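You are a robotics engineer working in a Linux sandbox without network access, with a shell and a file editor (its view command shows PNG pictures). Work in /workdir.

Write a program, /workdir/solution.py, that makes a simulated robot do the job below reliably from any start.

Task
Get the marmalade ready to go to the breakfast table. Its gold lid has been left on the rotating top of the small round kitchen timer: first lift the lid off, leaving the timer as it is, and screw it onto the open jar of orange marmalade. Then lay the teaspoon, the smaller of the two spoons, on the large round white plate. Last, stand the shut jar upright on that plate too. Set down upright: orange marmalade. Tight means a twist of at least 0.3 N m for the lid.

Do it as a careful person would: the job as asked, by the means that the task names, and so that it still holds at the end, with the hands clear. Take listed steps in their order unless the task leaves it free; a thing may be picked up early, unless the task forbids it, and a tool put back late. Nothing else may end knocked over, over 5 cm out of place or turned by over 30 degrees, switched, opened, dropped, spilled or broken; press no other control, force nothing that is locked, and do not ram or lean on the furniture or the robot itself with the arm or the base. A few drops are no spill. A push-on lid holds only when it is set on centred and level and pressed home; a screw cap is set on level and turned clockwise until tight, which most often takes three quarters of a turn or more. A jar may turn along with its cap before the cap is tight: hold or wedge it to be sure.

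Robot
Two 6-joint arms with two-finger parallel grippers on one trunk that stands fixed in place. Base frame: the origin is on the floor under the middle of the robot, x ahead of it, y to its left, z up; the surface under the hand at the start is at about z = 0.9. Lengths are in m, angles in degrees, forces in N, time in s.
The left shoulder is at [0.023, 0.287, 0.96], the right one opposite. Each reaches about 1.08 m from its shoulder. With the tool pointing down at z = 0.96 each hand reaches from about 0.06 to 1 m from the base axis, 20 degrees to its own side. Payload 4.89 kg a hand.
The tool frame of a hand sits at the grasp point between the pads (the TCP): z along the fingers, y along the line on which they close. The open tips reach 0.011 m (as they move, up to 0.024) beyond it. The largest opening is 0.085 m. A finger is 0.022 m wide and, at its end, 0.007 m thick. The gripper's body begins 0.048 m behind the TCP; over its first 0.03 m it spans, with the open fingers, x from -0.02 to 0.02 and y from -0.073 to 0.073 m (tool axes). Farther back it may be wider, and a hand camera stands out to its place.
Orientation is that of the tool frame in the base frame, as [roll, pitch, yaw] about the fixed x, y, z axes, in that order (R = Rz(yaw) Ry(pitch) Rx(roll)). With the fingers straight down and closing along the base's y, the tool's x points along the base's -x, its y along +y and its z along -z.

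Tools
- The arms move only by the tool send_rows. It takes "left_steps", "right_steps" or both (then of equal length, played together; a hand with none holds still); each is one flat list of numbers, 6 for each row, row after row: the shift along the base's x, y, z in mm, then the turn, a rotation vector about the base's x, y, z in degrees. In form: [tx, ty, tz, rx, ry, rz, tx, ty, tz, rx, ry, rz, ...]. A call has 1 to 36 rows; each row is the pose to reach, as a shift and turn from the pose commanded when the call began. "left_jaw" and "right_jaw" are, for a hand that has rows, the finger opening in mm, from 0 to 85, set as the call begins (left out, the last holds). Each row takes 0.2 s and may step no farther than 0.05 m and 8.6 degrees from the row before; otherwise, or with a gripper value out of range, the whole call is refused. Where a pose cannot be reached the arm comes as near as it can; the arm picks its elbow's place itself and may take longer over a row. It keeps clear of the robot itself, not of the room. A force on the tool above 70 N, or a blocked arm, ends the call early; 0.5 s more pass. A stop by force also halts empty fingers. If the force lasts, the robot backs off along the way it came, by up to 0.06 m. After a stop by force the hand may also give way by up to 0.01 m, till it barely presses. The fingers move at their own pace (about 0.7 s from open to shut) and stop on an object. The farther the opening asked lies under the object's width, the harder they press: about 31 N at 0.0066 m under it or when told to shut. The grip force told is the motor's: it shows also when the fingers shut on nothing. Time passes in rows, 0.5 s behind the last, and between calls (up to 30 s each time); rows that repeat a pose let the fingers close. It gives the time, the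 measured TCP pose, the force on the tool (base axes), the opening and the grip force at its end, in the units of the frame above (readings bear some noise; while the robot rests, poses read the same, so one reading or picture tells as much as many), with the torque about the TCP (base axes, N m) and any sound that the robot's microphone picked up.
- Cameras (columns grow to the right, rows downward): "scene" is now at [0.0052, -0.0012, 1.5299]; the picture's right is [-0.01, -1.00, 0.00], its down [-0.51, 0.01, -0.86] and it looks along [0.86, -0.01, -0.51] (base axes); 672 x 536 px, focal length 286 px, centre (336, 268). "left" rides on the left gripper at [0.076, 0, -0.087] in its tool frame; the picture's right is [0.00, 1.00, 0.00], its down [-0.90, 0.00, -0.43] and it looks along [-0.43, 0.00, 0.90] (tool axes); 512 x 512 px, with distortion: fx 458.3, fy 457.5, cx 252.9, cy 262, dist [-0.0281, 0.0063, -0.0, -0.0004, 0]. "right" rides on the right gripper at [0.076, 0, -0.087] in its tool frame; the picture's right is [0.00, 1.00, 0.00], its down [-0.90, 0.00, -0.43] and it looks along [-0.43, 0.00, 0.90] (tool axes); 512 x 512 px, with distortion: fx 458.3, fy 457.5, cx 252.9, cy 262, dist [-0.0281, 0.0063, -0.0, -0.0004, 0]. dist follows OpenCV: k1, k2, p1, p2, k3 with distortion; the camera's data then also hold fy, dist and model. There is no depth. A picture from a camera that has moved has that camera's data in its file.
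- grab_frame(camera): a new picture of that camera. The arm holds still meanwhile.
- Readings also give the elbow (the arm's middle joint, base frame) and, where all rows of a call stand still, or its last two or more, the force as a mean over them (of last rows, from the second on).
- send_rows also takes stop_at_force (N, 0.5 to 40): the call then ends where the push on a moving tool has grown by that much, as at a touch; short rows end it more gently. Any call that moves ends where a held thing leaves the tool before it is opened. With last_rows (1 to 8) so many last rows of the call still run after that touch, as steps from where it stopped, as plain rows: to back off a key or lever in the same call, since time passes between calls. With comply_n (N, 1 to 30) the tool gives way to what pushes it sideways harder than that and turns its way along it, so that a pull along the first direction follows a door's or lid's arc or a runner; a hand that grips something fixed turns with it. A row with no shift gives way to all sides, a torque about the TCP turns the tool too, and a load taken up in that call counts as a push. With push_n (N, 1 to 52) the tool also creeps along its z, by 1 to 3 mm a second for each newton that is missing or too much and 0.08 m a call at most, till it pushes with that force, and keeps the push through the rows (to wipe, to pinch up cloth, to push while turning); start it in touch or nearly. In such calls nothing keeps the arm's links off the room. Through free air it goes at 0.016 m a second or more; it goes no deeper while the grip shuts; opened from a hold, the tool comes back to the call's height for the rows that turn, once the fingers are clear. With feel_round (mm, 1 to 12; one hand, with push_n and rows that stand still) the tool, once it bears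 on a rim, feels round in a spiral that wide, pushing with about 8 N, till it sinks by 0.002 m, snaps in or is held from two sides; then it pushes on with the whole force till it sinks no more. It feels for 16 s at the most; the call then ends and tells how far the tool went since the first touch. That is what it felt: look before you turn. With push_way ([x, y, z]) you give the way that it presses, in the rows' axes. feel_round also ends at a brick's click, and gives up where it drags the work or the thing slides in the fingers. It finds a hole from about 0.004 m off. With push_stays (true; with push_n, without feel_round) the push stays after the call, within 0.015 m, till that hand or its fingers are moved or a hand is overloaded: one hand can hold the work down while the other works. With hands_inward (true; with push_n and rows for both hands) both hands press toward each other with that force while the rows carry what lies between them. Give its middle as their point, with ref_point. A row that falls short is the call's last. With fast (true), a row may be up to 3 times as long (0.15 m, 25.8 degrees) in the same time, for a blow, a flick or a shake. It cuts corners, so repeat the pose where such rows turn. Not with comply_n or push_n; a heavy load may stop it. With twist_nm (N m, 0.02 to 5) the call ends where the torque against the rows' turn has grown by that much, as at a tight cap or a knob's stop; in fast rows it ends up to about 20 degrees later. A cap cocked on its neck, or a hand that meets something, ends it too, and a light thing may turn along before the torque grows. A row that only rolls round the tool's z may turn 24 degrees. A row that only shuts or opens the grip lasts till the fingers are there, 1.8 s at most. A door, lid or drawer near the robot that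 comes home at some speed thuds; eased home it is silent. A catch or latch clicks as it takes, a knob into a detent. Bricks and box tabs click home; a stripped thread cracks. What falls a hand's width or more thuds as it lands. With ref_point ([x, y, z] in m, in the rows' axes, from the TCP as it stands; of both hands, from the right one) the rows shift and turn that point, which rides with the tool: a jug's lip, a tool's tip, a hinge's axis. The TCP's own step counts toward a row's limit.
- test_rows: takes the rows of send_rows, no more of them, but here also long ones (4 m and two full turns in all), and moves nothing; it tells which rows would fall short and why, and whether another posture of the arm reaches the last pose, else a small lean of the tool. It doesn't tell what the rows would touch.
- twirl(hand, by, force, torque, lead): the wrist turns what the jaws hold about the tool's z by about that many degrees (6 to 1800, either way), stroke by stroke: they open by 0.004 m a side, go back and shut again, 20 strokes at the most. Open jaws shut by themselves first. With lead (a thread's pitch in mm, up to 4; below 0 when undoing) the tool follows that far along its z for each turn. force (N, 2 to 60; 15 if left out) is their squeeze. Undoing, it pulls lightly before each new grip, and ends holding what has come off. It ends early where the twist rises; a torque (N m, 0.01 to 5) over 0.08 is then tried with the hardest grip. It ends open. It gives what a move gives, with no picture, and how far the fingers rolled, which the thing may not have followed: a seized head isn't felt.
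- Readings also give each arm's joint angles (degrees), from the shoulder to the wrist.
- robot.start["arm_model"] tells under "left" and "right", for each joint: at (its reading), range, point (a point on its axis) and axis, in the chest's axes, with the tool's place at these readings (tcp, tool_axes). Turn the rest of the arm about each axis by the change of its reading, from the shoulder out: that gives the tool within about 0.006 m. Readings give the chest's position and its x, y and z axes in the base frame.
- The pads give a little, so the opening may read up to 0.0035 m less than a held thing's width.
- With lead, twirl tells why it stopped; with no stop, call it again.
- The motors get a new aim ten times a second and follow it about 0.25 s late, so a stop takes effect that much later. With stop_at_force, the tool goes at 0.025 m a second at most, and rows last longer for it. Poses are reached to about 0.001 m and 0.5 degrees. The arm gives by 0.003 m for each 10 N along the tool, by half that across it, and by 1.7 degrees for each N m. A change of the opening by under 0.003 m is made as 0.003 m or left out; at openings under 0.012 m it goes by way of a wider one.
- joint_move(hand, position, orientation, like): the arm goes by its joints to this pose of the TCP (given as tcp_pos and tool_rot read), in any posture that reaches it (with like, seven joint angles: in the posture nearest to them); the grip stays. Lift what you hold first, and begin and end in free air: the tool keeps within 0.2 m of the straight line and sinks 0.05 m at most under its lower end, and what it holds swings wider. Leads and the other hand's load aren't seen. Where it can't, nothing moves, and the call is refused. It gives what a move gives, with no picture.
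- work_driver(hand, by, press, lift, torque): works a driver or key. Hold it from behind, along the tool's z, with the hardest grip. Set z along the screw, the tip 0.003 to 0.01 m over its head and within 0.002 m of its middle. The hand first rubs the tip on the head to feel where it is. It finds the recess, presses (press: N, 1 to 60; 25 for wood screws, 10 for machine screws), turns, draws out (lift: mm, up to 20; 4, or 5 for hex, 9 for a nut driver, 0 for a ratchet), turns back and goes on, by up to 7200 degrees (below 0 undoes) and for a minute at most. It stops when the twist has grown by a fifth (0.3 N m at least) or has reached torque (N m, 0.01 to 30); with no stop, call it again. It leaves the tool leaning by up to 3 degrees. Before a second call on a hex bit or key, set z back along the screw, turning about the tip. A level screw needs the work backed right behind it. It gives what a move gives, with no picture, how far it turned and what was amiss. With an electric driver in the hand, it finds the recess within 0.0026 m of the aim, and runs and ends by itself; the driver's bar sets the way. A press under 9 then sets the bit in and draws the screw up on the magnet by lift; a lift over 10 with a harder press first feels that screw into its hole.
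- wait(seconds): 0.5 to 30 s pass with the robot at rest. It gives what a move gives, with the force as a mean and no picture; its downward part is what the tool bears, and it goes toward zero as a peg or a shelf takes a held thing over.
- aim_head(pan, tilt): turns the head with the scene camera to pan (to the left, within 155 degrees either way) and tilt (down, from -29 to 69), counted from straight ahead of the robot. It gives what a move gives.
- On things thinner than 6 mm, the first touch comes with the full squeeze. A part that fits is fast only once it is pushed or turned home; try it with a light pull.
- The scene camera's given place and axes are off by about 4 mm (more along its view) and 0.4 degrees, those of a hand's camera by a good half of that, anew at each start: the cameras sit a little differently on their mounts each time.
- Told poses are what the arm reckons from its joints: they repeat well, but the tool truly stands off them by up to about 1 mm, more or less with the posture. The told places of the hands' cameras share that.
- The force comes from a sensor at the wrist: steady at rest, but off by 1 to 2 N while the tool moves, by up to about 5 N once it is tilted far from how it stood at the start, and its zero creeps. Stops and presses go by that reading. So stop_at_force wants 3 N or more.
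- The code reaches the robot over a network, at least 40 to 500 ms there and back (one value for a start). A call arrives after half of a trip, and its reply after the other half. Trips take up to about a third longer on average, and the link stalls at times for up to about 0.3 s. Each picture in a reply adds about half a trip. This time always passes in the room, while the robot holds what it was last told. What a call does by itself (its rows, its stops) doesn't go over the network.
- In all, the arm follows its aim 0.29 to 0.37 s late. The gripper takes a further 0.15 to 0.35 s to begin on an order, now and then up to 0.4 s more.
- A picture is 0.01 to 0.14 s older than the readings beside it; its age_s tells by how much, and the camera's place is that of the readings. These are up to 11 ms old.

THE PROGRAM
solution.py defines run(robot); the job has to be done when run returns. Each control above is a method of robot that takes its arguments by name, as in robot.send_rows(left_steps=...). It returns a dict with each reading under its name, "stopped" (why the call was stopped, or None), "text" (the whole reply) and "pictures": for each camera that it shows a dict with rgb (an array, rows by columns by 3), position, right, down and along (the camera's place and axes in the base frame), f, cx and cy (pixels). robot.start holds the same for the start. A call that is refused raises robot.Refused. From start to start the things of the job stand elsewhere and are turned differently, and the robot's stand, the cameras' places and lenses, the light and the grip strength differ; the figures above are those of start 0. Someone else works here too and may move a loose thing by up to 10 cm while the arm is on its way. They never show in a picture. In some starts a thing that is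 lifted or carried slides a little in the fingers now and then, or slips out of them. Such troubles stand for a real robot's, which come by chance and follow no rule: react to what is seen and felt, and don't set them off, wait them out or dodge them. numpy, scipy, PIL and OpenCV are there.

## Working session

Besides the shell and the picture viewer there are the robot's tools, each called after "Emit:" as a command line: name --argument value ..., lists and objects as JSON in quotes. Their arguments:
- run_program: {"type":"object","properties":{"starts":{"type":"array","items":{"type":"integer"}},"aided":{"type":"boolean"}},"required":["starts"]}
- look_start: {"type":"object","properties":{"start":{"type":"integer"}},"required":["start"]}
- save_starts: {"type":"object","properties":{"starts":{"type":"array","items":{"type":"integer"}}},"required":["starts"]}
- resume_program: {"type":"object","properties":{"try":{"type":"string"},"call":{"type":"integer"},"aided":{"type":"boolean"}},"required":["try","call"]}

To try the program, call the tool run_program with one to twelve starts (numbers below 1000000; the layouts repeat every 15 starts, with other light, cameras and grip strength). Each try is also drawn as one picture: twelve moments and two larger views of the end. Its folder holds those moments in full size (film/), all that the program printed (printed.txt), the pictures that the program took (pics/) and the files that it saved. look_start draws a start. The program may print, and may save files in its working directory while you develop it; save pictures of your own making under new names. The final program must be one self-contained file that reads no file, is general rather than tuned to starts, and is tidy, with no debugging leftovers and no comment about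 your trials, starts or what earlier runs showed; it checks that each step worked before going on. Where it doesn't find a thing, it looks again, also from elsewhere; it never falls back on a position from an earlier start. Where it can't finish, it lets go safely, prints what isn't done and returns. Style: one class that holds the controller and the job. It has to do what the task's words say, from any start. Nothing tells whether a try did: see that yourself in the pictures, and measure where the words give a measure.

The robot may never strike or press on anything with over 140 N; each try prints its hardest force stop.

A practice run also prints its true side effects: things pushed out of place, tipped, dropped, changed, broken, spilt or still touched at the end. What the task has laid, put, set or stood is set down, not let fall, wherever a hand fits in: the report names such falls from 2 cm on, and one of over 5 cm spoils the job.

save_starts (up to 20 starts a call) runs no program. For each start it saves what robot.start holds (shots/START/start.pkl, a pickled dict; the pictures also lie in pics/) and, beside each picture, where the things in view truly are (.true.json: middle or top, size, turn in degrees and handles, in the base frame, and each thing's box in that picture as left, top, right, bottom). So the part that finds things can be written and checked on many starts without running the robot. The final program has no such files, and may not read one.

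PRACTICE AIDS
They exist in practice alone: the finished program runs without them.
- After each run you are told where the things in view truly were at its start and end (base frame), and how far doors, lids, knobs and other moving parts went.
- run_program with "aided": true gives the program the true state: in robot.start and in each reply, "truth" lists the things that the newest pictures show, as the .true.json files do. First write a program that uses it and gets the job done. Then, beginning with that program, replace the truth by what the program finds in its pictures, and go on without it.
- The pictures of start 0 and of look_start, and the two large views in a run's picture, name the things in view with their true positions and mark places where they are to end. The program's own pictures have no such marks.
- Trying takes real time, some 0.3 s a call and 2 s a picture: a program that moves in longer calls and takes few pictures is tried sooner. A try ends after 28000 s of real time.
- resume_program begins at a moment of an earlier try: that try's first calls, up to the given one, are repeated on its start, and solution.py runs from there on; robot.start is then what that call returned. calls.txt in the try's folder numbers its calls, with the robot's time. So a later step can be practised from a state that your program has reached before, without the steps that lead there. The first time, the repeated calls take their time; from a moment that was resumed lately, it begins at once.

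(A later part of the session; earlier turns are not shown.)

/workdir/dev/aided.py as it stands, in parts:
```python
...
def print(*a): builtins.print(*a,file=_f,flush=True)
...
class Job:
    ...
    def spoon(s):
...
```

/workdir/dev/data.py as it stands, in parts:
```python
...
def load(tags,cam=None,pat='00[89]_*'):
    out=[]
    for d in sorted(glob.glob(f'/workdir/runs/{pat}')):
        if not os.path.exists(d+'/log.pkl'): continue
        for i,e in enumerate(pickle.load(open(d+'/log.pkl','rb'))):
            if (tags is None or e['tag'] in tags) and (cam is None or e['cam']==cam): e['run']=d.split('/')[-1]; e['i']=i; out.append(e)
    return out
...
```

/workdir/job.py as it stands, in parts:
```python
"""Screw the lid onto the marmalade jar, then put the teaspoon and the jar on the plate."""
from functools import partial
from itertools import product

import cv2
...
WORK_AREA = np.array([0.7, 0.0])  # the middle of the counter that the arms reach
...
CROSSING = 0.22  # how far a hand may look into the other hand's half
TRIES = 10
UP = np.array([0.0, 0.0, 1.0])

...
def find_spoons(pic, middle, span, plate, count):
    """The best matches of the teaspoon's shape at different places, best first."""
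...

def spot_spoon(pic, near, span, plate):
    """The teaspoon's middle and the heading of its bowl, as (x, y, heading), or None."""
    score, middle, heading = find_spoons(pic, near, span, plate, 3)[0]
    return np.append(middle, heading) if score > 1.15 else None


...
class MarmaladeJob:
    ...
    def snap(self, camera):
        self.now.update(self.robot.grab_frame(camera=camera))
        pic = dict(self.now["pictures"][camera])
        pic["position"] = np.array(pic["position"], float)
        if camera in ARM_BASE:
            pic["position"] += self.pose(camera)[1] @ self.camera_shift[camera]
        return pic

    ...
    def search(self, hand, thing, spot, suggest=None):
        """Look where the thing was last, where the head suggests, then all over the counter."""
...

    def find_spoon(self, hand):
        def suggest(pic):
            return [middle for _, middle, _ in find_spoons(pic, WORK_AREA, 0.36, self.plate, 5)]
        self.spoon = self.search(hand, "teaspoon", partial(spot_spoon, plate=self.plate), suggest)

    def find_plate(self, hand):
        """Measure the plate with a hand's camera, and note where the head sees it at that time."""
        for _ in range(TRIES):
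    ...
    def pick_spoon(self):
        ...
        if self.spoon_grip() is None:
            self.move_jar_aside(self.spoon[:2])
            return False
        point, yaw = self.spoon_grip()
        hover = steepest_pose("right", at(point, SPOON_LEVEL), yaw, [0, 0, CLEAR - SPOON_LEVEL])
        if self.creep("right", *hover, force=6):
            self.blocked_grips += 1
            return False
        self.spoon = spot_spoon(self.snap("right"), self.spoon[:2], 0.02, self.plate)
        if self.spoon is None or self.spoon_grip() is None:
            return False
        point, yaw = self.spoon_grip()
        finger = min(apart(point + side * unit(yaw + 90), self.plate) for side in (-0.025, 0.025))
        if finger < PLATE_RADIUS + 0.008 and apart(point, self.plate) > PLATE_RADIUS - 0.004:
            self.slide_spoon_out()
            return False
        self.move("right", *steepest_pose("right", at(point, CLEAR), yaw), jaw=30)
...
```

```bash
cd /workdir && cat dev/harness.py dev/x11.py dev/build.sh dev/sum.sh dev/brief.sh; cat dev/e_sp4.py dev/e_sp5.py
```

```text
# ======== dev harness ========
import pickle, sys, time, traceback, functools
_T = open('trace.txt', 'w')
def _p(*a): print(*a, file=_T, flush=True)
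def _fmt(v):
    if isinstance(v, np.ndarray): return str(np.round(v, 4).tolist())
    if isinstance(v, dict): return 'pic'
    if isinstance(v, (tuple, list)): return '(' + ','.join(_fmt(x) for x in v) + ')'
    if isinstance(v, float): return f'{v:.4f}'
    return 'fn' if callable(v) else str(v)
_truth, _log, _depth = {}, [], [0]
class _Proxy:
    def __init__(s, r): s.r = r; s.start = r.start; s.Refused = r.Refused; s.note(r.start); s.n = 0; s.now = dict(r.start)
    def note(s, r):
        for x in r.get('truth') or []:
            if x['name'] in ('mug', 'dial') or 'drawer' in x['name'] or 'door' in x['name']: continue
            o = _truth.get(x['name'])
            if o and np.linalg.norm(np.subtract(o['centre'], x['centre'])) > 0.002 and x['name'] != 'dial': _p('      truth', x['name'], x['centre'], 'yaw', x.get('yaw'), 'tilt', x.get('tilt'))
            elif not o and x['name'] in ('orange marmalade jar', 'teaspoon', 'dinner plate', 'lid', 'spoon', 'fork'): _p('      truth0', x['name'], x['centre'], x.get('yaw'))
            _truth[x['name']] = x
    def __getattr__(s, name):
        def call(**kw):
            r = getattr(s.r, name)(**kw); s.n += 1; s.note(r); s.now.update(r)
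            if name == 'send_rows':
                h = 'left' if 'left_steps' in kw else 'right'
                ex = {k: v for k, v in kw.items() if not k.endswith('steps')}
                if r['stopped'] or 'short' in r['text'] or 'feel_round' in ex or ('push_n' in ex and r[h+'_moment'][2] > 0.15) or (ex and len(kw[h+'_steps']) == 6 and 'push_n' not in ex):
                    _p(f'    #{s.n} t{r["time"]} {h} {ex} tcp', r[h+'_tcp_pos'], 'w', r[h+'_grip_width'], 'F', r[h+'_contact_force'], 'Mz', r[h+'_moment'][2], 'STOP ' + r['stopped'].replace('the force on the tool changed by as much as was asked', 'TOUCH').split(';')[0] if r['stopped'] else '', [l for l in r['text'].split('\n') if 'short' in l or 'feel' in l or 'sound' in l.lower() or 'felt' in l] or '')
                elif 'sound' in r['text'].lower() or 'microphone' in r['text'].lower(): _p(f'    #{s.n}', [l for l in r['text'].split('\n') if 'sound' in l.lower() or 'microphone' in l.lower()])
            if name == 'grab_frame':
                tag = '<'.join(f.name for f in traceback.extract_stack()[::-1] if f.name not in ('call', 'snap', 'inner', 'persist', 'run', '<lambda>', 'places', '<listcomp>'))
                tag = '<'.join(tag.split('<')[:3])
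                _log.append(dict(tag=tag, shift=_jobs[0].camera_shift['left'].copy(), n=s.n, cam=kw['camera'], pic=r['pictures'][kw['camera']], truth=dict(_truth), now={k: v for k, v in s.now.items() if k not in ('pictures', 'truth', 'arm_model', 'text')}))
            return r
        return call
def _wrap(owner, name, setter):
    f = owner[name] if isinstance(owner, dict) else getattr(owner, name)
    def inner(*a, **k):
        v = f(*a, **k); _p(f'#{_px[0].n} pic{len(_log)-1} {name}', '->', _fmt(v)); return v
    setter(name, inner)
_px = [None]
for _n in ('spot_mouth', 'spot_lid', 'fit_jar', 'spot_plate', 'spot_spoon', 'find_spoons', 'jar_slid'): _wrap(globals(), _n, globals().__setitem__)
for _n in ('pinpoint', 'still_there', 'hold_jar', 'set_lid_on', 'tighten_lid', 'spoon_step', 'pick_spoon', 'jar_step', 'pick_jar', 'find_jar', 'jar_spot', 'move_jar_aside', 'plate_moved', 'bring_jar_back', 'set_on_plate', 'carry_jar', 'lift_jar'):
    _wrap(MarmaladeJob, _n, lambda n, f: setattr(MarmaladeJob, n, f))
_fa = fit_arcs
def fit_arcs(*a, **k):
    v = _fa(*a, **k); print(f'{v[1]:.2f}', end=' ', file=_T); return v
_jobs = []
_init = MarmaladeJob.__init__
def _i2(self, r): _init(self, r); _jobs.append(self)
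MarmaladeJob.__init__ = _i2
def _main(robot): MarmaladeJob(robot).run()
def run(robot):
    _px[0] = _Proxy(robot)
    try: _main(_px[0])
    finally: pickle.dump(_log, open('log.pkl', 'wb'))
_drops = [2]
_sop = MarmaladeJob.set_on_plate
def _sop2(self, hand, offset, pose_over, force):
    start, end = self.aim[hand][0][:2], self.plate + offset
    if hand == 'right' and _drops[0] > 0 and apart(start, self.plate) > 0.17:
        _drops[0] -= 1
        r = np.random.default_rng().uniform(0.11, 0.17)
        t = np.linspace(0, 1, 400); pts = start + t[:, None] * (end - start)
        k = np.argmin(abs(np.linalg.norm(pts - self.plate, axis=1) - r))
        if self.creep(hand, *pose_over(pts[k]), force=6): return False
        self.send(hand, [np.zeros(6)] * 3, 13)
        self.send(hand, [np.zeros(6)], 0)
        _p('DROP', round(r, 3))
        return False
    return _sop(self, hand, offset, pose_over, force)
MarmaladeJob.set_on_plate = _sop2
def _main(robot):
    j = MarmaladeJob(robot); j.now.update(robot.aim_head(pan=0, tilt=42))
    j.search("left", "jar", spot_mouth, lambda pic: find_discs(pic, orangeness(pic), JAR_RADIUS, COUNTER + 0.06))
    try: j.lay_spoon(); print('laid')
    except RuntimeError as e: print(e)
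_ms = match_spoon
def match_spoon(*a):
    v = _ms(*a)
    if sys._getframe(1).f_code.co_name == 'pick_spoon': _p('CLOSE', round(v[0][0], 2))
    return v
#!/bin/bash
cd /workdir
if [ "$1" = final ]; then cp job.py solution.py; else cat job.py dev/harness.py $2 > solution.py; fi
python3 -c "import ast;ast.parse(open('solution.py').read())"
#!/bin/bash
for d in "$@"; do echo $(basename $d) $(tail -1 $d/printed.txt | cut -c1-8) calls $(wc -l < $d/calls.txt) $(grep "False\|None\|left the tool\|plate_moved -> True\|short by\|aside" $d/trace.txt | grep -v "plate_moved -> False" | sed 's/.*left the tool.*/x x SLIP/; s/.*short by.*/x x SHORT/; s/^[0-9. -]* #/#/' | awk '{print $3 $1}' | tr '\n' ' '); done
#!/bin/bash
# brief view of traces: only the unusual lines
for d in "$@"; do echo "=== $d"; grep -n "False\|None\|short\|sound\|STOP\|truth \(dinner\|kitchen\|spoon\|fork\)\|plate_shift -> \[-\?0\.0[1-9]\|aside\|feel" $d/trace.txt | grep -v "push_n': 6" | sed 's/stopped in row [0-9]* ([a-z]* hand)://; s/stop_at_force/saf/; s/ F \[.*STOP/ STOP/' | cut -c1-150; done
import sys,pickle,glob,time; sys.path.insert(0,'/workdir'); sys.path.insert(0,'/workdir/dev')
import numpy as np, cv2
cv2.setNumThreads(1)
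import job as B
from e_rim import items
from e_rim15 import jobs
from multiprocessing import Pool
def patch(p,xy,h):
    o=B.grid(0.095,0.001)[:,57:-57]; return cv2.remap(p['rgb'],B.project(p,B.at(xy+o@B.unit(np.array([h,h+90])),B.SPOON_LEVEL)),None,cv2.INTER_LINEAR)
def one(it):
    d,i,p,c,yaw,tilt,pl,vis=it
    pl=pl+np.random.default_rng(i).normal(0,0.0015,2)
    tr=B.on_level(p,c,B.SPOON_LEVEL)[:2]
    ax=np.array([p['right'],p['down'],p['along']]); ray=ax.T@np.array([0,-0.13,1]); mid=B.on_level(p,p['position']+ray,0.9)[:2]
    s,xy,h=B.find_spoons(p,mid,0.14,pl,3)[0]
    dist=B.apart(xy,tr); lab=1 if dist<0.015 and abs(B.wrap(h-yaw))<25 else (0 if dist>0.06 else -1)
    gap=min(abs(B.apart(c[:2]+k*B.unit(yaw),pl)-0.134) for k in np.linspace(-.07,.07,15))
    vis=vis and abs(tr-mid).max()<0.14 and not (d.endswith('t45') and c[2]>.91)
    return dict(d=d,i=i,set='rest' if not vis else 'near' if gap<=.03 else 'far',lab=lab,s=s,dist=dist,dh=B.wrap(h-yaw),rgb=patch(p,xy,h))
def big(j):
    d,i,n,p,c,yaw,pl=j
    _,xy,h=B.match_spoon(p,c[:2],0.06,0.003,np.r_[yaw+np.arange(-10,11,5),yaw+180+np.arange(-10,11,5)],pl)[0]
    s,xy,h=B.match_spoon(p,xy,0.008,0.0012,h+np.arange(-4,5),pl)[0]
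    return dict(d=d,i=i,set=n,lab=0,s=s,rgb=patch(p,xy,h))
if __name__=='__main__':
    with Pool(2) as P: R=P.map(big,list(jobs()),8)+P.map(one,list(items(['01[345]_*','029_*','03[4567]_*'])),8)
    pickle.dump(R,open('/tmp/sp4.pkl','wb'))
import pickle,numpy as np,cv2
R=pickle.load(open('/tmp/sp4.pkl','rb'))
for n in ('spoon','fork','rest','near','far'):
    X=[r for r in R if r['set']==n]; t=np.sort([r['s'] for r in X if r['lab']==1]); f=np.sort([r['s'] for r in X if r['lab']!=1])[::-1]
    print(n,len(X),'true',len(t),t[:12].round(2),[(t>th).sum() for th in (1.0,1.05,1.1,1.15,1.2)],'false',f[:8].round(2))
X=[r for r in R if r['set']=='far' and r['lab']==1]; print('pos',np.percentile([r['dist'] for r in X],[50,90,100]).round(4),'ang',np.percentile([abs(r['dh']) for r in X],[50,90,100]))
T=[]
for grp in (sorted([r for r in R if r['lab']!=1],key=lambda r:-r['s'])[:17],sorted([r for r in R if r['set']=='far'],key=lambda r:r['s'])[:17],sorted([r for r in R if r['set']=='near'],key=lambda r:r['s'])[:34]):
    for r in grp:
        im=r['rgb'].copy(); cv2.putText(im,f"{r['d'][-3:]}.{r['i']}",(1,10),0,0.35,(255,255,0)); cv2.putText(im,f"{r['s']:.2f} {r['lab']}",(1,186),0,0.4,(0,255,0)); T.append(im)
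cv2.imwrite('dev/rim.png',np.vstack([np.hstack(T[k:k+17]) for k in range(0,len(T),17)])[...,::-1])
```

```bash
cd /workdir && python3 - <<'E'
import pickle,numpy as np
R=pickle.load(open('/tmp/sp4.pkl','rb'))
for n in ('spoon','fork','rest','near','far'):
    X=[r for r in R if r['set']==n]; f=np.array([r['s'] for r in X if r['lab']!=1]); t=np.array([r['s'] for r in X if r['lab']==1])
    print(n,len(X),'false',len(f),[(f>th).sum() for th in (0.8,0.9,0.95,1.0,1.05,1.1,1.15)],'true',len(t),[(t>th).sum() for th in (0.8,0.9,0.95,1.0,1.05,1.1,1.15)])
E
```

```text
spoon 239 false 239 [np.int64(132), np.int64(82), np.int64(53), np.int64(33), np.int64(16), np.int64(8), np.int64(1)] true 0 [np.int64(0), np.int64(0), np.int64(0), np.int64(0), np.int64(0), np.int64(0), np.int64(0)]
fork 101 false 101 [np.int64(51), np.int64(29), np.int64(17), np.int64(11), np.int64(8), np.int64(3), np.int64(1)] true 0 [np.int64(0), np.int64(0), np.int64(0), np.int64(0), np.int64(0), np.int64(0), np.int64(0)]
rest 315 false 294 [np.int64(62), np.int64(28), np.int64(20), np.int64(10), np.int64(6), np.int64(2), np.int64(0)] true 21 [np.int64(16), np.int64(13), np.int64(12), np.int64(11), np.int64(9), np.int64(8), np.int64(6)]
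near 192 false 15 [np.int64(10), np.int64(10), np.int64(7), np.int64(4), np.int64(4), np.int64(4), np.int64(4)] true 177 [np.int64(175), np.int64(172), np.int64(171), np.int64(170), np.int64(166), np.int64(161), np.int64(158)]
far 291 false 2 [np.int64(2), np.int64(2), np.int64(2), np.int64(2), np.int64(1), np.int64(0), np.int64(0)] true 289 [np.int64(289), np.int64(289), np.int64(289), np.int64(289), np.int64(288), np.int64(288), np.int64(288)]
```

```bash
cd /workdir && python3 - <<'E'
s=open('job.py').read()
s=s.replace('''from functools import partial
from itertools import product
''','''from itertools import chain, product, repeat
''')
s=s.replace('''def spot_spoon(pic, near, span, plate):
''','''def spot_spoon(pic, near, span, plate, least):
''')
s=s.replace("if score > 1.15 else None","if score > least else None")
s=s.replace('''    def find_spoon(self, hand):
        def suggest(pic):
            return [middle for _, middle, _ in find_spoons(pic, WORK_AREA, 0.36, self.plate, 5)]
        self.spoon = self.search(hand, "teaspoon", partial(spot_spoon, plate=self.plate), suggest)
''','''    def find_spoon(self, hand):
        """Find the teaspoon; a fair match will do only after many looks have shown no good one."""
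        least = chain([GOOD_MATCH] * 12, repeat(FAIR_MATCH))
        self.spoon = self.search(
            hand, "teaspoon", lambda *view: spot_spoon(*view, self.plate, next(least)),
            lambda pic: [middle for _, middle, _ in find_spoons(pic, WORK_AREA, 0.36, self.plate, 5)])
''')
s=s.replace('''self.spoon = spot_spoon(self.snap("right"), self.spoon[:2], 0.02, self.plate)''','''self.spoon = spot_spoon(self.snap("right"), self.spoon[:2], 0.02, self.plate, FAIR_MATCH)''')
s=s.replace('''TRIES = 10
''','''GOOD_MATCH, FAIR_MATCH = 1.15, 0.93  # scores of the teaspoon's shape
TRIES = 10
''')
open('job.py','w').write(s)
E
grep -n partial job.py; sed -i "s/'carry_jar', 'lift_jar')/'carry_jar', 'lift_jar', 'slide_spoon_out')/" dev/harness.py; dev/build.sh dev dev/x11.py
```

```text
(no output)
```

Emit:
run_program --starts '[191,192,193,194,195,196]' --aided true

```text
start 191: the program ran to its end; ended at 149 s after 60 calls; force stops 0; side effects: none; picture: runs/038_start191/film.png
truly, at the start (base frame, m): orange marmalade jar middle [0.577, 0.009, 0.951], turned -8.0 degrees; teaspoon middle [0.556, -0.243, 0.907], turned 75.0 degrees; dinner plate middle [0.8, 0.01, 0.912], turned -90.0 degrees; kitchen timer middle [0.493, 0.21, 0.917], turned -141.0 degrees; lid middle [0.493, 0.21, 0.964], turned -141.0 degrees; dial middle [0.493, 0.21, 0.948], turned to 0.0 degrees (shut 0.0, open 355.0); mug middle [0.79, -0.32, 0.947], turned -125.0 degrees; tumbler middle [0.65, -0.52, 0.946], turned -90.0 degrees; cereal bowl middle [0.865, 0.265, 0.934], turned -90.0 degrees; spoon middle [0.805, 0.385, 0.909], turned -16.0 degrees; cutlery drawer middle [0.659, 0.2, 0.754], slid to 0.0 (shut 0.0, open 0.4)
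truly, at the end (base frame, m): orange marmalade jar middle [0.577, 0.009, 0.951], turned -8.0 degrees; teaspoon middle [0.786, -0.014, 0.914], turned 137.0 degrees; dinner plate middle [0.807, 0.016, 0.912], turned -90.0 degrees; kitchen timer middle [0.493, 0.21, 0.917], turned -141.0 degrees; lid middle [0.493, 0.21, 0.964], turned -141.0 degrees; dial middle [0.493, 0.21, 0.948], turned to 0.0 degrees (shut 0.0, open 355.0); mug middle [0.79, -0.32, 0.947], turned -125.0 degrees; kettle lid middle [1.051, -0.223, 1.115], turned to -0.0 degrees (shut 0.0, open 82.0); kettle switch middle [0.953, -0.275, 0.938], turned to 0.0 degrees (shut 0.0, open 14.0); kettle middle [1.05, -0.251, 1.014], turned -90.0 degrees; cereal bowl middle [0.865, 0.265, 0.934], turned -90.0 degrees; teapot lid middle [1.081, 0.146, 1.029], turned -78.0 degrees
truly, parts that move: dial turns from 0 (shut) to 355 (open) degrees: 0 at the start, 0 to 0 on the way, 0 at the end; cutlery drawer slides from 0 (shut) to 400 (open) mm: 0 at the start, 0 to 0 on the way, 0 at the end; kettle lid turns from 0 (shut) to 82 (open) degrees: -0 at the start, -0 to -0 on the way, -0 at the end; kettle switch turns from 0 (shut) to 14 (open) degrees: 0 at the start, 0 to 0 on the way, 0 at the end; food cupboard door turns from 0 (shut) to 100 (open) degrees: 0 at the start, 0 to 0 on the way, 0 at the end
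laid

start 192: the program ran to its end; ended at 151 s after 60 calls; force stops 0; side effects: none; picture: runs/038_start192/film.png
truly, at the start (base frame, m): orange marmalade jar middle [0.576, 0.048, 0.951], turned -15.0 degrees; teaspoon middle [0.796, -0.164, 0.907], turned 8.0 degrees; dinner plate middle [0.852, 0.021, 0.912], turned 91.0 degrees; kitchen timer middle [0.619, 0.174, 0.917], turned 120.0 degrees; lid middle [0.619, 0.174, 0.964], turned 120.0 degrees; dial middle [0.619, 0.174, 0.948], turned to 0.0 degrees (shut 0.0, open 355.0); spoon middle [0.855, 0.385, 0.909], turned -16.0 degrees; cereal bowl middle [0.915, 0.265, 0.934], turned -90.0 degrees; fork middle [0.875, 0.475, 0.911], turned 18.0 degrees; cutlery drawer middle [0.709, 0.2, 0.754], slid to 0.0 (shut 0.0, open 0.4)
truly, at the end (base frame, m): orange marmalade jar middle [0.576, 0.048, 0.951], turned -15.0 degrees; teaspoon middle [0.827, -0.015, 0.913], turned -39.0 degrees; dinner plate middle [0.852, 0.021, 0.912], turned 91.0 degrees; kitchen timer middle [0.619, 0.174, 0.917], turned 120.0 degrees; lid middle [0.619, 0.174, 0.964], turned 120.0 degrees; dial middle [0.619, 0.174, 0.948], turned to 0.0 degrees (shut 0.0, open 355.0); mug middle [0.84, -0.32, 0.947], turned -125.0 degrees; kettle lid middle [1.101, -0.223, 1.115], turned to -0.0 degrees (shut 0.0, open 82.0); kettle switch middle [1.003, -0.275, 0.938], turned to 0.0 degrees (shut 0.0, open 14.0); cereal bowl middle [0.915, 0.265, 0.934], turned -90.0 degrees; kettle middle [1.1, -0.251, 1.014], turned -90.0 degrees
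truly, parts that move: dial turns from 0 (shut) to 355 (open) degrees: 0 at the start, 0 to 0 on the way, 0 at the end; cutlery drawer slides from 0 (shut) to 400 (open) mm: 0 at the start, 0 to 0 on the way, 0 at the end; kettle lid turns from 0 (shut) to 82 (open) degrees: -0 at the start, -0 to -0 on the way, -0 at the end; kettle switch turns from 0 (shut) to 14 (open) degrees: 0 at the start, 0 to 0 on the way, 0 at the end
laid

start 193: the program ran to its end; ended at 358 s after 138 calls; force stops 0; side effects: none; picture: runs/038_start193/film.png
truly, at the start (base frame, m): orange marmalade jar middle [0.51, 0.019, 0.951], turned 31.0 degrees; teaspoon middle [0.598, -0.178, 0.907], turned -168.0 degrees; dinner plate middle [0.8, 0.01, 0.912], turned -90.0 degrees; kitchen timer middle [0.65, 0.244, 0.917], turned -118.0 degrees; lid middle [0.65, 0.244, 0.964], turned -118.0 degrees; dial middle [0.65, 0.244, 0.948], turned to 0.0 degrees (shut 0.0, open 355.0); mug middle [0.79, -0.32, 0.947], turned -125.0 degrees; tumbler middle [0.65, -0.52, 0.946], turned -90.0 degrees; kettle switch middle [0.953, -0.276, 0.938], turned to 0.0 degrees (shut 0.0, open 14.0)
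truly, at the end (base frame, m): orange marmalade jar middle [0.51, 0.019, 0.951], turned 31.0 degrees; teaspoon middle [0.72, -0.074, 0.931], turned 105.0 degrees; dinner plate middle [0.807, 0.016, 0.912], turned -90.0 degrees; kitchen timer middle [0.65, 0.244, 0.917], turned -118.0 degrees; tumbler middle [0.65, -0.52, 0.946], turned -90.0 degrees; lid middle [0.65, 0.244, 0.964], turned -118.0 degrees; dial middle [0.65, 0.244, 0.948], turned to 0.0 degrees (shut 0.0, open 355.0); dish brush middle [0.78, -0.55, 0.92], turned -82.0 degrees
truly, parts that move: dial turns from 0 (shut) to 355 (open) degrees: 0 at the start, 0 to 0 on the way, 0 at the end; kettle switch turns from 0 (shut) to 14 (open) degrees: 0 at the start, 0 to 0 on the way, 0 at the end; kettle lid turns from 0 (shut) to 82 (open) degrees: -0 at the start, -0 to -0 on the way, -0 at the end; cutlery drawer slides from 0 (shut) to 400 (open) mm: 0 at the start, 0 to 0 on the way, 0 at the end
the teaspoon could not be laid down

start 194: the program ran to its end; ended at 324 s after 121 calls; force stops 0; side effects: none; picture: runs/038_start194/film.png
truly, at the start (base frame, m): orange marmalade jar middle [0.573, 0.029, 0.951], turned 114.0 degrees; teaspoon middle [0.612, -0.234, 0.907], turned -72.0 degrees; dinner plate middle [0.876, 0.026, 0.912], turned 180.0 degrees; kitchen timer middle [0.792, 0.261, 0.917], turned -169.0 degrees; lid middle [0.792, 0.261, 0.964], turned -170.0 degrees; mug middle [0.84, -0.32, 0.947], turned -125.0 degrees; dial middle [0.792, 0.261, 0.948], turned to 0.0 degrees (shut 0.0, open 355.0)
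truly, at the end (base frame, m): orange marmalade jar middle [0.573, 0.029, 0.951], turned 114.0 degrees; teaspoon middle [0.85, -0.006, 0.914], turned -39.0 degrees; dinner plate middle [0.876, 0.026, 0.912], turned 180.0 degrees; kitchen timer middle [0.792, 0.261, 0.917], turned -169.0 degrees; mug middle [0.84, -0.32, 0.947], turned -125.0 degrees; lid middle [0.792, 0.261, 0.964], turned -170.0 degrees; dial middle [0.792, 0.261, 0.948], turned to 0.0 degrees (shut 0.0, open 355.0); kettle lid middle [1.101, -0.223, 1.115], turned to -0.0 degrees (shut 0.0, open 82.0); kettle switch middle [1.003, -0.275, 0.938], turned to 0.0 degrees (shut 0.0, open 14.0); cereal bowl middle [0.915, 0.265, 0.934], turned -90.0 degrees; kettle middle [1.1, -0.251, 1.014], turned -90.0 degrees; teapot lid middle [1.131, 0.146, 1.029], turned -78.0 degrees
truly, parts that move: dial turns from 0 (shut) to 355 (open) degrees: 0 at the start, 0 to 0 on the way, 0 at the end; kettle lid turns from 0 (shut) to 82 (open) degrees: -0 at the start, -0 to -0 on the way, -0 at the end; kettle switch turns from 0 (shut) to 14 (open) degrees: 0 at the start, 0 to 0 on the way, 0 at the end; food cupboard door turns from 0 (shut) to 100 (open) degrees: 0 at the start, 0 to 0 on the way, 0 at the end; cutlery drawer slides from 0 (shut) to 400 (open) mm: 0 at the start, 0 to 0 on the way, 0 at the end; utensil drawer slides from 0 (shut) to 400 (open) mm: 0 at the start, 0 to 0 on the way, 0 at the end
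laid

start 195: the program crashed; ended at 124 s after 51 calls; force stops 0; side effects: none; picture: runs/038_start195/film.png
truly, at the start (base frame, m): orange marmalade jar middle [0.6, -0.013, 0.951], turned 6.0 degrees; teaspoon middle [0.561, -0.205, 0.907], turned -109.0 degrees; dinner plate middle [0.85, -0.04, 0.912], turned -90.0 degrees; kitchen timer middle [0.619, 0.137, 0.917], turned -70.0 degrees; lid middle [0.619, 0.137, 0.964], turned -70.0 degrees; dial middle [0.619, 0.137, 0.948], turned to 0.0 degrees (shut 0.0, open 355.0)
truly, at the end (base frame, m): orange marmalade jar middle [0.6, -0.013, 0.951], turned 6.0 degrees; teaspoon middle [0.707, -0.114, 0.907], turned -45.0 degrees; dinner plate middle [0.85, -0.04, 0.912], turned -90.0 degrees; kitchen timer middle [0.619, 0.137, 0.917], turned -70.0 degrees; lid middle [0.619, 0.137, 0.964], turned -70.0 degrees; dial middle [0.619, 0.137, 0.948], turned to 0.0 degrees (shut 0.0, open 355.0); tumbler middle [0.7, -0.57, 0.946], turned -90.0 degrees; cereal bowl middle [0.915, 0.215, 0.934], turned -90.0 degrees; cutlery drawer middle [0.709, 0.15, 0.754], slid to 0.0 (shut 0.0, open 0.4)
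truly, parts that move: dial turns from 0 (shut) to 355 (open) degrees: 0 at the start, 0 to 0 on the way, 0 at the end; kettle lid turns from 0 (shut) to 82 (open) degrees: -0 at the start, -0 to -0 on the way, -0 at the end; kettle switch turns from 0 (shut) to 14 (open) degrees: 0 at the start, 0 to 0 on the way, 0 at the end; cutlery drawer slides from 0 (shut) to 400 (open) mm: 0 at the start, 0 to 0 on the way, 0 at the end; food cupboard door turns from 0 (shut) to 100 (open) degrees: 0 at the start, 0 to 0 on the way, 0 at the end
Traceback (most recent call last):
  File "solution.py", line 1062, in run
    try: _main(_px[0])
         ~~~~~^^^^^^^^
  File "solution.py", line 1083, in _main
    try: j.lay_spoon(); print('laid')
         ~~~~~~~~~~~^^
  File "solution.py", line 767, in lay_spoon
    self.persist(self.spoon_step, "right", "the teaspoon could not be laid down")
    ~~~~~~~~~~~~^^^^^^^^^^^^^^^^^^^^^^^^^^^^^^^^^^^^^^^^^^^^^^^^^^^^^^^^^^^^^^^^^
  File "solution.py", line 538, in persist
    if step():
       ~~~~^^
  File "solution.py", line 1046, in inner
    v = f(*a, **k); _p(f'#{_px[0].n} pic{len(_log)-1} {name}', '->', _fmt(v)); return v
  File "solution.py", line 775, in spoon_step
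    if self.pick_spoon():
       ~~~~~~~~~~~~~~~^^
  File "solution.py", line 1046, in inner
    v = f(*a, **k); _p(f'#{_px[0].n} pic{len(_log)-1} {name}', '->', _fmt(v)); return v
  File "solution.py", line 812, in pick_spoon
    self.slide_spoon_out()
    ~~~~~~~~~~~~~~~~~~~~^^
  File "solution.py", line 1046, in inner
    v = f(*a, **k); _p(f'#{_px[0].n} pic{len(_log)-1} {name}', '->', _fmt(v)); return v
  File "solution.py", line 834, in slide_spoon_out
    self.move_jar_aside(goal)
    ~~~~~~~~~~~~~~~~~~~^^^^^^
  File "solution.py", line 1046, in inner
    v = f(*a, **k); _p(f'#{_px[0].n} pic{len(_log)-1} {name}', '->', _fmt(v)); return v
  File "solution.py", line 981, in move_jar_aside
    spot = max(top[:2] + grid(0.12, 0.01).reshape(-1, 2), key=merit)
  File "solution.py", line 977, in merit
    passing = apart(nearest_on(top[:2], spot, self.timer), self.timer)
                    ~~~~~~~~~~^^^^^^^^^^^^^^^^^^^^^^^^^^^
  File "solution.py", line 63, in nearest_on
    return start + way * np.clip((point - start) @ way / (way @ way + 1e-12), 0, 1)
                                  ~~~~~~^~~~~~~
TypeError: unsupported operand type(s) for -: 'NoneType' and 'float'

start 196: the program ran to its end; ended at 305 s after 113 calls; force stops 0; side effects: none; picture: runs/038_start196/film.png
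truly, at the start (base frame, m): orange marmalade jar middle [0.596, 0.056, 0.951], turned -51.0 degrees; teaspoon middle [0.609, -0.226, 0.907], turned -115.0 degrees; dinner plate middle [0.807, 0.04, 0.912], turned 90.0 degrees; kitchen timer middle [0.659, 0.302, 0.917], turned -100.0 degrees; lid middle [0.659, 0.302, 0.964], turned -100.0 degrees; dial middle [0.659, 0.302, 0.948], turned to 0.0 degrees (shut 0.0, open 355.0); mug middle [0.79, -0.27, 0.947], turned -125.0 degrees; cereal bowl middle [0.865, 0.315, 0.934], turned -90.0 degrees; tumbler middle [0.65, -0.47, 0.946], turned -90.0 degrees; spoon middle [0.805, 0.435, 0.909], turned -16.0 degrees; cutlery drawer middle [0.659, 0.25, 0.754], slid to 0.0 (shut 0.0, open 0.4)
truly, at the end (base frame, m): orange marmalade jar middle [0.596, 0.056, 0.951], turned -51.0 degrees; teaspoon middle [0.778, 0.003, 0.915], turned -36.0 degrees; dinner plate middle [0.807, 0.04, 0.912], turned 90.0 degrees; kitchen timer middle [0.659, 0.302, 0.917], turned -100.0 degrees; mug middle [0.79, -0.27, 0.947], turned -125.0 degrees; lid middle [0.659, 0.302, 0.964], turned -100.0 degrees; dial middle [0.659, 0.302, 0.948], turned to 0.0 degrees (shut 0.0, open 355.0); kettle lid middle [1.051, -0.174, 1.115], turned to -0.0 degrees (shut 0.0, open 82.0); kettle switch middle [0.953, -0.226, 0.938], turned to 0.0 degrees (shut 0.0, open 14.0); kettle middle [1.05, -0.202, 1.014], turned -90.0 degrees; cereal bowl middle [0.865, 0.315, 0.934], turned -90.0 degrees
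truly, parts that move: dial turns from 0 (shut) to 355 (open) degrees: 0 at the start, 0 to 0 on the way, 0 at the end; cutlery drawer slides from 0 (shut) to 400 (open) mm: 0 at the start, 0 to 0 on the way, 0 at the end; kettle lid turns from 0 (shut) to 82 (open) degrees: -0 at the start, -0 to -0 on the way, -0 at the end; kettle switch turns from 0 (shut) to 14 (open) degrees: 0 at the start, 0 to 0 on the way, 0 at the end; food cupboard door turns from 0 (shut) to 100 (open) degrees: 0 at the start, 0 to 0 on the way, 0 at the end
laid
```

```bash
cd /workdir && for s in 193 194; do echo == $s; grep -v "plate_moved -> False\|spot_plate\|truth0" runs/038_start$s/trace.txt | sed 's/^[0-9. -]* #/#/; s/stopped in row [0-9]* ([a-z]* hand)://; s/stop_at_force/saf/' | cut -c1-170; done
```

```text
== 193
#6 pic1 spot_mouth -> [0.5067, 0.0189, 1.003]
#13 pic5 find_spoons -> ((1.6105,[0.6029, -0.1846],191.0000),(1.3385,[0.2921, 0.211],101.0000),(1.3269,[0.3479, 0.0171],263.0000),(1.1437,[0.5445, -0.0012],172.0000),(1.0
#15 pic6 find_spoons -> ((1.6144,[0.5957, -0.1835],193.0000),(0.5866,[0.5009, -0.1648],155.0000),(0.5118,[0.5613, -0.1448],253.0000))
#15 pic6 spot_spoon -> [0.5957, -0.1835, 193.0]
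#17 pic7 find_spoons -> ((1.5814,[0.5966, -0.1821],193.0000))
#17 pic7 spot_spoon -> [0.5966, -0.1821, 193.0]
#20 t57.1 right {'saf': 4} tcp [0.6045, -0.1802, 0.9232] w 0.0301 F [-0.1, 0.1, 0.6] Mz 0.02 STOP  TOUCH 
CLOSE 0.47
      truth teaspoon [0.599, -0.181, 0.907] yaw -169.0 tilt 6
#23 t60.5 right {'right_jaw': 0} tcp [0.6046, -0.1801, 0.924] w 0.0067 F [0.0, 0.0, -0.2] Mz 0.0  
#23 pic8 pick_spoon -> True
      truth teaspoon [0.598, -0.181, 0.949] yaw -169.0 tilt 6
      truth teaspoon [0.716, -0.078, 0.949] yaw 138.0 tilt 7
      truth teaspoon [0.72, -0.076, 0.932] yaw 138.0 tilt 26
#27 t72.7 right {'right_jaw': 0} tcp [0.7202, -0.082, 0.9657] w 0.0 F [-0.4, 0.0, -0.3] Mz 0.01  
DROP 0.119
#27 pic8 spoon_step -> False
#28 t74.4 right {'right_jaw': 30} tcp [0.7202, -0.082, 0.9657] w 0.0301 F [-0.3, 0.0, -0.4] Mz 0.01  
#37 pic12 find_spoons -> ((1.1316,[0.7277, -0.0746],132.0000),(0.7954,[0.7203, -0.0062],258.0000),(0.6509,[0.7601, -0.1148],302.0000))
#37 pic12 spot_spoon -> None
#39 pic13 find_spoons -> ((1.3408,[0.2921, 0.211],101.0000),(1.3323,[0.3482, 0.0194],263.0000),(1.1599,[0.7521, -0.0855],309.0000),(1.0059,[0.3413, -0.0404],349.0000),(0.
#41 pic14 find_spoons -> ((1.1504,[0.7258, -0.0764],133.0000),(0.8009,[0.719, -0.0008],254.0000),(0.7106,[0.7598, -0.1153],304.0000))
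#41 pic14 spot_spoon -> [0.7258, -0.0764, 133.0]
#43 pic15 find_spoons -> ((1.3563,[0.7176, -0.0777],136.0000))
#43 pic15 spot_spoon -> [0.7176, -0.0777, 136.0]
#45 t125.3 right {'saf': 4} tcp [0.7239, -0.0827, 0.9436] w 0.0304 F [-0.4, 0.4, 0.9] Mz 0.02 STOP  TOUCH 
CLOSE 1.15
      truth dinner plate [0.807, 0.015, 0.913] yaw -90.0 tilt 0
#48 t128.6 right {'right_jaw': 0} tcp [0.7238, -0.0831, 0.9466] w 0.0125 F [-2.4, -1.4, 1.9] Mz 0.1  
#48 pic16 pick_spoon -> True
      truth teaspoon [0.721, -0.077, 0.953] yaw 127.0 tilt 87
#49 pic16 spoon_step -> False
      truth teaspoon [0.724, -0.076, 0.927] yaw 108.0 tilt 5
#50 t131.7 right {'right_jaw': 30} tcp [0.7236, -0.0827, 0.9662] w 0.0301 F [0.1, 0.5, -1.1] Mz -0.02  
#59 pic20 find_spoons -> ((1.1332,[0.7284, -0.0647],114.0000),(0.7851,[0.7261, 0.0153],248.0000),(0.4704,[0.7416, -0.1289],278.0000))
#59 pic20 spot_spoon -> None
#61 pic21 find_spoons -> ((1.3428,[0.3482, 0.0194],263.0000),(1.3131,[0.2911, 0.2097],102.0000),(1.2778,[0.7571, -0.0721],278.0000),(1.0290,[0.5474, -0.0017],172.0000),(1
#63 pic22 find_spoons -> ((1.1893,[0.7285, -0.0743],108.0000),(0.8578,[0.7267, 0.0156],248.0000),(0.6260,[0.6598, -0.0263],350.0000))
#63 pic22 spot_spoon -> [0.7285, -0.0743, 108.0]
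#65 pic23 find_spoons -> ((1.4377,[0.7216, -0.0781],109.0000))
#65 pic23 spot_spoon -> [0.7216, -0.0781, 109.0]
#67 t183.6 right {'saf': 4} tcp [0.7237, -0.0862, 0.9466] w 0.0301 F [-0.2, 0.8, 0.4] Mz 0.01 STOP  TOUCH 
CLOSE 0.96
      truth teaspoon [0.721, -0.077, 0.927] yaw 105.0 tilt 13
#70 t186.8 right {'right_jaw': 0} tcp [0.7242, -0.086, 0.9492] w 0.0064 F [-0.3, -0.7, 1.9] Mz -0.01  
#70 pic24 pick_spoon -> True
      truth teaspoon [0.72, -0.074, 0.931] yaw 105.0 tilt 169
#71 t188.1 right {} tcp [0.724, -0.086, 0.9662] w 0.0 F [0.5, 0.8, -1.0] Mz -0.01 STOP  the held thing left the tool 
#71 pic24 spoon_step -> False
#72 t189.6 right {'right_jaw': 30} tcp [0.724, -0.086, 0.9663] w 0.0301 F [0.1, 0.7, -0.9] Mz -0.01  
#81 pic28 find_spoons -> ((1.2802,[0.7281, -0.0742],111.0000),(0.7915,[0.7263, 0.015],249.0000),(0.5703,[0.6589, -0.027],350.0000))
#81 pic28 spot_spoon -> [0.7281, -0.0742, 111.0]
#83 pic29 find_spoons -> ((0.8228,[0.7205, -0.09],107.0000))
#83 pic29 spot_spoon -> None
#83 pic29 pick_spoon -> False
#83 pic29 spoon_step -> False
#90 pic33 find_spoons -> ((1.2830,[0.7252, -0.0735],108.0000),(0.8147,[0.7269, 0.0137],250.0000),(0.5773,[0.6584, -0.0272],350.0000))
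#90 pic33 spot_spoon -> [0.7252, -0.0735, 108.0]
#92 pic34 find_spoons -> ((0.8481,[0.7217, -0.0901],289.0000))
#92 pic34 spot_spoon -> None
#92 pic34 pick_spoon -> False
#92 pic34 spoon_step -> False
#99 pic38 find_spoons -> ((1.3240,[0.7281, -0.0761],111.0000),(0.7938,[0.7262, 0.015],248.0000),(0.5457,[0.7398, -0.1325],279.0000))
#99 pic38 spot_spoon -> [0.7281, -0.0761, 111.0]
#101 pic39 find_spoons -> ((0.8744,[0.7186, -0.0775],105.0000))
#101 pic39 spot_spoon -> None
#101 pic39 pick_spoon -> False
#101 pic39 spoon_step -> False
#108 pic43 find_spoons -> ((1.3452,[0.7278, -0.0749],111.0000),(0.8142,[0.7262, 0.0114],251.0000),(0.5672,[0.6597, -0.0288],348.0000))
#108 pic43 spot_spoon -> [0.7278, -0.0749, 111.0]
#110 pic44 find_spoons -> ((0.8709,[0.7218, -0.0877],109.0000))
#110 pic44 spot_spoon -> None
#110 pic44 pick_spoon -> False
#110 pic44 spoon_step -> False
#117 pic48 find_spoons -> ((1.3201,[0.728, -0.0753],111.0000),(0.7972,[0.7262, 0.0148],249.0000),(0.5613,[0.6604, -0.0293],347.0000))
#117 pic48 spot_spoon -> [0.728, -0.0753, 111.0]
#119 pic49 find_spoons -> ((0.8567,[0.7209, -0.0896],107.0000))
#119 pic49 spot_spoon -> None
#119 pic49 pick_spoon -> False
#119 pic49 spoon_step -> False
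#126 pic53 find_spoons -> ((1.2996,[0.7248, -0.0735],108.0000),(0.8012,[0.7268, 0.0154],249.0000),(0.5393,[0.7405, -0.1322],280.0000))
#126 pic53 spot_spoon -> [0.7248, -0.0735, 108.0]
#128 pic54 find_spoons -> ((0.8935,[0.7187, -0.0757],104.0000))
#128 pic54 spot_spoon -> None
#128 pic54 pick_spoon -> False
#128 pic54 spoon_step -> False
#135 pic58 find_spoons -> ((1.3329,[0.728, -0.0754],111.0000),(0.8027,[0.7262, 0.0129],250.0000),(0.5242,[0.7407, -0.1328],280.0000))
#135 pic58 spot_spoon -> [0.728, -0.0754, 111.0]
#137 pic59 find_spoons -> ((0.8388,[0.7183, -0.0756],104.0000))
#137 pic59 spot_spoon -> None
#137 pic59 pick_spoon -> False
#137 pic59 spoon_step -> False
== 194
#6 pic1 spot_mouth -> [0.5722, 0.031, 1.003]
#13 pic5 find_spoons -> ((1.7084,[0.6133, -0.2332],289.0000),(1.1259,[0.9307, 0.3376],95.0000),(1.0973,[0.8247, 0.4381],214.0000),(0.9818,[0.3208, 0.2101],106.0000),(0.92
#15 pic6 find_spoons -> ((1.5510,[0.6132, -0.2338],287.0000),(0.4723,[0.6571, -0.3189],303.0000),(0.4239,[0.5691, -0.1512],129.0000))
#15 pic6 spot_spoon -> [0.6132, -0.2338, 287.0]
#17 pic7 find_spoons -> ((1.5631,[0.6118, -0.236],288.0000))
#17 pic7 spot_spoon -> [0.6118, -0.236, 288.0]
#20 t60.7 right {'saf': 4} tcp [0.609, -0.2277, 0.9236] w 0.0299 F [-0.4, -0.8, 1.0] Mz 0.03 STOP  TOUCH 
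CLOSE 0.65
#23 t64.2 right {'right_jaw': 0} tcp [0.6092, -0.2277, 0.9247] w 0.0067 F [0.2, -1.2, 0.3] Mz 0.03  
#23 pic8 pick_spoon -> True
      truth teaspoon [0.611, -0.234, 0.948] yaw -72.0 tilt 2
      truth teaspoon [0.742, -0.11, 0.948] yaw -47.0 tilt 2
      truth teaspoon [0.771, -0.083, 0.948] yaw -41.0 tilt 2
      truth teaspoon [0.761, -0.076, 0.907] yaw -42.0 tilt 18
#28 t80.3 right {'right_jaw': 0} tcp [0.7666, -0.0783, 0.9656] w 0.0 F [-0.1, -0.8, 0.2] Mz 0.01  
DROP 0.154
#28 pic8 spoon_step -> False
#29 t81.7 right {'right_jaw': 30} tcp [0.7666, -0.0783, 0.9656] w 0.0299 F [-0.2, -0.5, 0.0] Mz 0.0  
#38 pic12 find_spoons -> ((1.5116,[0.7635, -0.0779],317.0000),(0.5343,[0.7126, -0.0291],133.0000),(0.4549,[0.8094, -0.1424],296.0000))
#38 pic12 spot_spoon -> [0.7635, -0.0779, 317.0]
#40 pic13 find_spoons -> ((1.5533,[0.7619, -0.0786],318.0000))
#40 pic13 spot_spoon -> [0.7619, -0.0786, 318.0]
#43 t119.2 right {'saf': 4} tcp [0.7192, -0.0432, 0.9275] w 0.0 F [-0.1, -0.5, 1.5] Mz 0.05 STOP  TOUCH 
#44 pic13 slide_spoon_out -> None
#44 pic13 pick_spoon -> False
#44 pic13 spoon_step -> False
#53 pic17 find_spoons -> ((1.5356,[0.7633, -0.0771],318.0000),(0.5805,[0.7108, -0.0372],151.0000),(0.4851,[0.816, -0.1438],298.0000))
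#53 pic17 spot_spoon -> [0.7633, -0.0771, 318.0]
#55 pic18 find_spoons -> ((1.5373,[0.7625, -0.0786],317.0000))
#55 pic18 spot_spoon -> [0.7625, -0.0786, 317.0]
      truth teaspoon [0.763, -0.075, 0.907] yaw -42.0 tilt 3
#58 t160.6 right {'saf': 4} tcp [0.7205, -0.0419, 0.9278] w 0.0 F [0.3, -1.4, 1.1] Mz 0.0 STOP  TOUCH 
      truth teaspoon [0.76, -0.076, 0.907] yaw -38.0 tilt 13
#59 pic18 slide_spoon_out -> None
#59 pic18 pick_spoon -> False
#59 pic18 spoon_step -> False
#68 pic22 find_spoons -> ((1.5184,[0.7626, -0.078],324.0000),(0.6339,[0.7123, -0.0461],157.0000),(0.5642,[0.8191, -0.139],300.0000))
#68 pic22 spot_spoon -> [0.7626, -0.078, 324.0]
#70 pic23 find_spoons -> ((1.6883,[0.7632, -0.0793],324.0000))
#70 pic23 spot_spoon -> [0.7632, -0.0793, 324.0]
#73 t202.9 right {'saf': 4} tcp [0.7165, -0.0483, 0.9279] w 0.0 F [-0.9, -0.8, 1.4] Mz 0.01 STOP  TOUCH 
      truth teaspoon [0.758, -0.079, 0.907] yaw -38.0 tilt 18
#74 pic23 slide_spoon_out -> None
#74 pic23 pick_spoon -> False
#74 pic23 spoon_step -> False
#83 pic27 find_spoons -> ((1.5200,[0.7635, -0.0835],321.0000),(0.5653,[0.7085, -0.0329],134.0000),(0.4361,[0.8169, -0.1443],301.0000))
#83 pic27 spot_spoon -> [0.7635, -0.0835, 321.0]
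#85 pic28 find_spoons -> ((1.6125,[0.7596, -0.0825],321.0000))
#85 pic28 spot_spoon -> [0.7596, -0.0825, 321.0]
#88 t244.4 right {'saf': 4} tcp [0.7145, -0.0491, 0.9278] w 0.0 F [0.1, -0.2, 1.1] Mz 0.03 STOP  TOUCH 
      truth teaspoon [0.755, -0.08, 0.907] yaw -36.0 tilt 18
#89 pic28 slide_spoon_out -> None
#89 pic28 pick_spoon -> False
#89 pic28 spoon_step -> False
#98 pic32 find_spoons -> ((1.5729,[0.7592, -0.0838],322.0000),(0.5317,[0.7058, -0.0429],140.0000),(0.4345,[0.687, -0.0034],121.0000))
#98 pic32 spot_spoon -> [0.7592, -0.0838, 322.0]
#100 pic33 find_spoons -> ((1.5426,[0.7567, -0.084],322.0000))
#100 pic33 spot_spoon -> [0.7567, -0.084, 322.0]
#103 t286.8 right {'saf': 4} tcp [0.7504, -0.0797, 0.9239] w 0.0304 F [-0.4, -0.9, 0.3] Mz 0.01 STOP  TOUCH 
CLOSE 0.75
      truth teaspoon [0.754, -0.082, 0.907] yaw -35.0 tilt 18
#106 t290.7 right {'right_jaw': 0} tcp [0.7502, -0.0797, 0.9247] w 0.0067 F [-0.6, -0.6, 0.1] Mz 0.02  
#106 pic34 pick_spoon -> True
      truth teaspoon [0.754, -0.082, 0.948] yaw -35.0 tilt 18
      truth teaspoon [0.849, -0.007, 0.948] yaw -39.0 tilt 22
      truth teaspoon [0.849, -0.007, 0.914] yaw -39.0 tilt 25
#110 t304.0 right {'saf': 3} tcp [0.8442, -0.0049, 0.9321] w 0.0067 F [1.0, 0.2, 0.4] Mz 0.01 STOP  TOUCH 
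#112 t306.0 right {'right_jaw': 30} tcp [0.8442, -0.0049, 0.9322] w 0.0299 F [0.4, -0.1, -0.3] Mz 0.04  
#112 pic36 set_on_plate -> True
#112 pic36 spoon_step -> False
#121 pic40 find_spoons -> ((1.8362,[0.8565, -0.0089],319.0000),(0.5926,[0.7922, 0.0727],117.0000),(0.4533,[0.8876, -0.0429],312.0000))
#121 pic40 spot_spoon -> [0.8565, -0.0089, 319.0]
#121 pic40 jar_spot -> [0.8948, 0.047]
#121 pic40 spoon_step -> True
```

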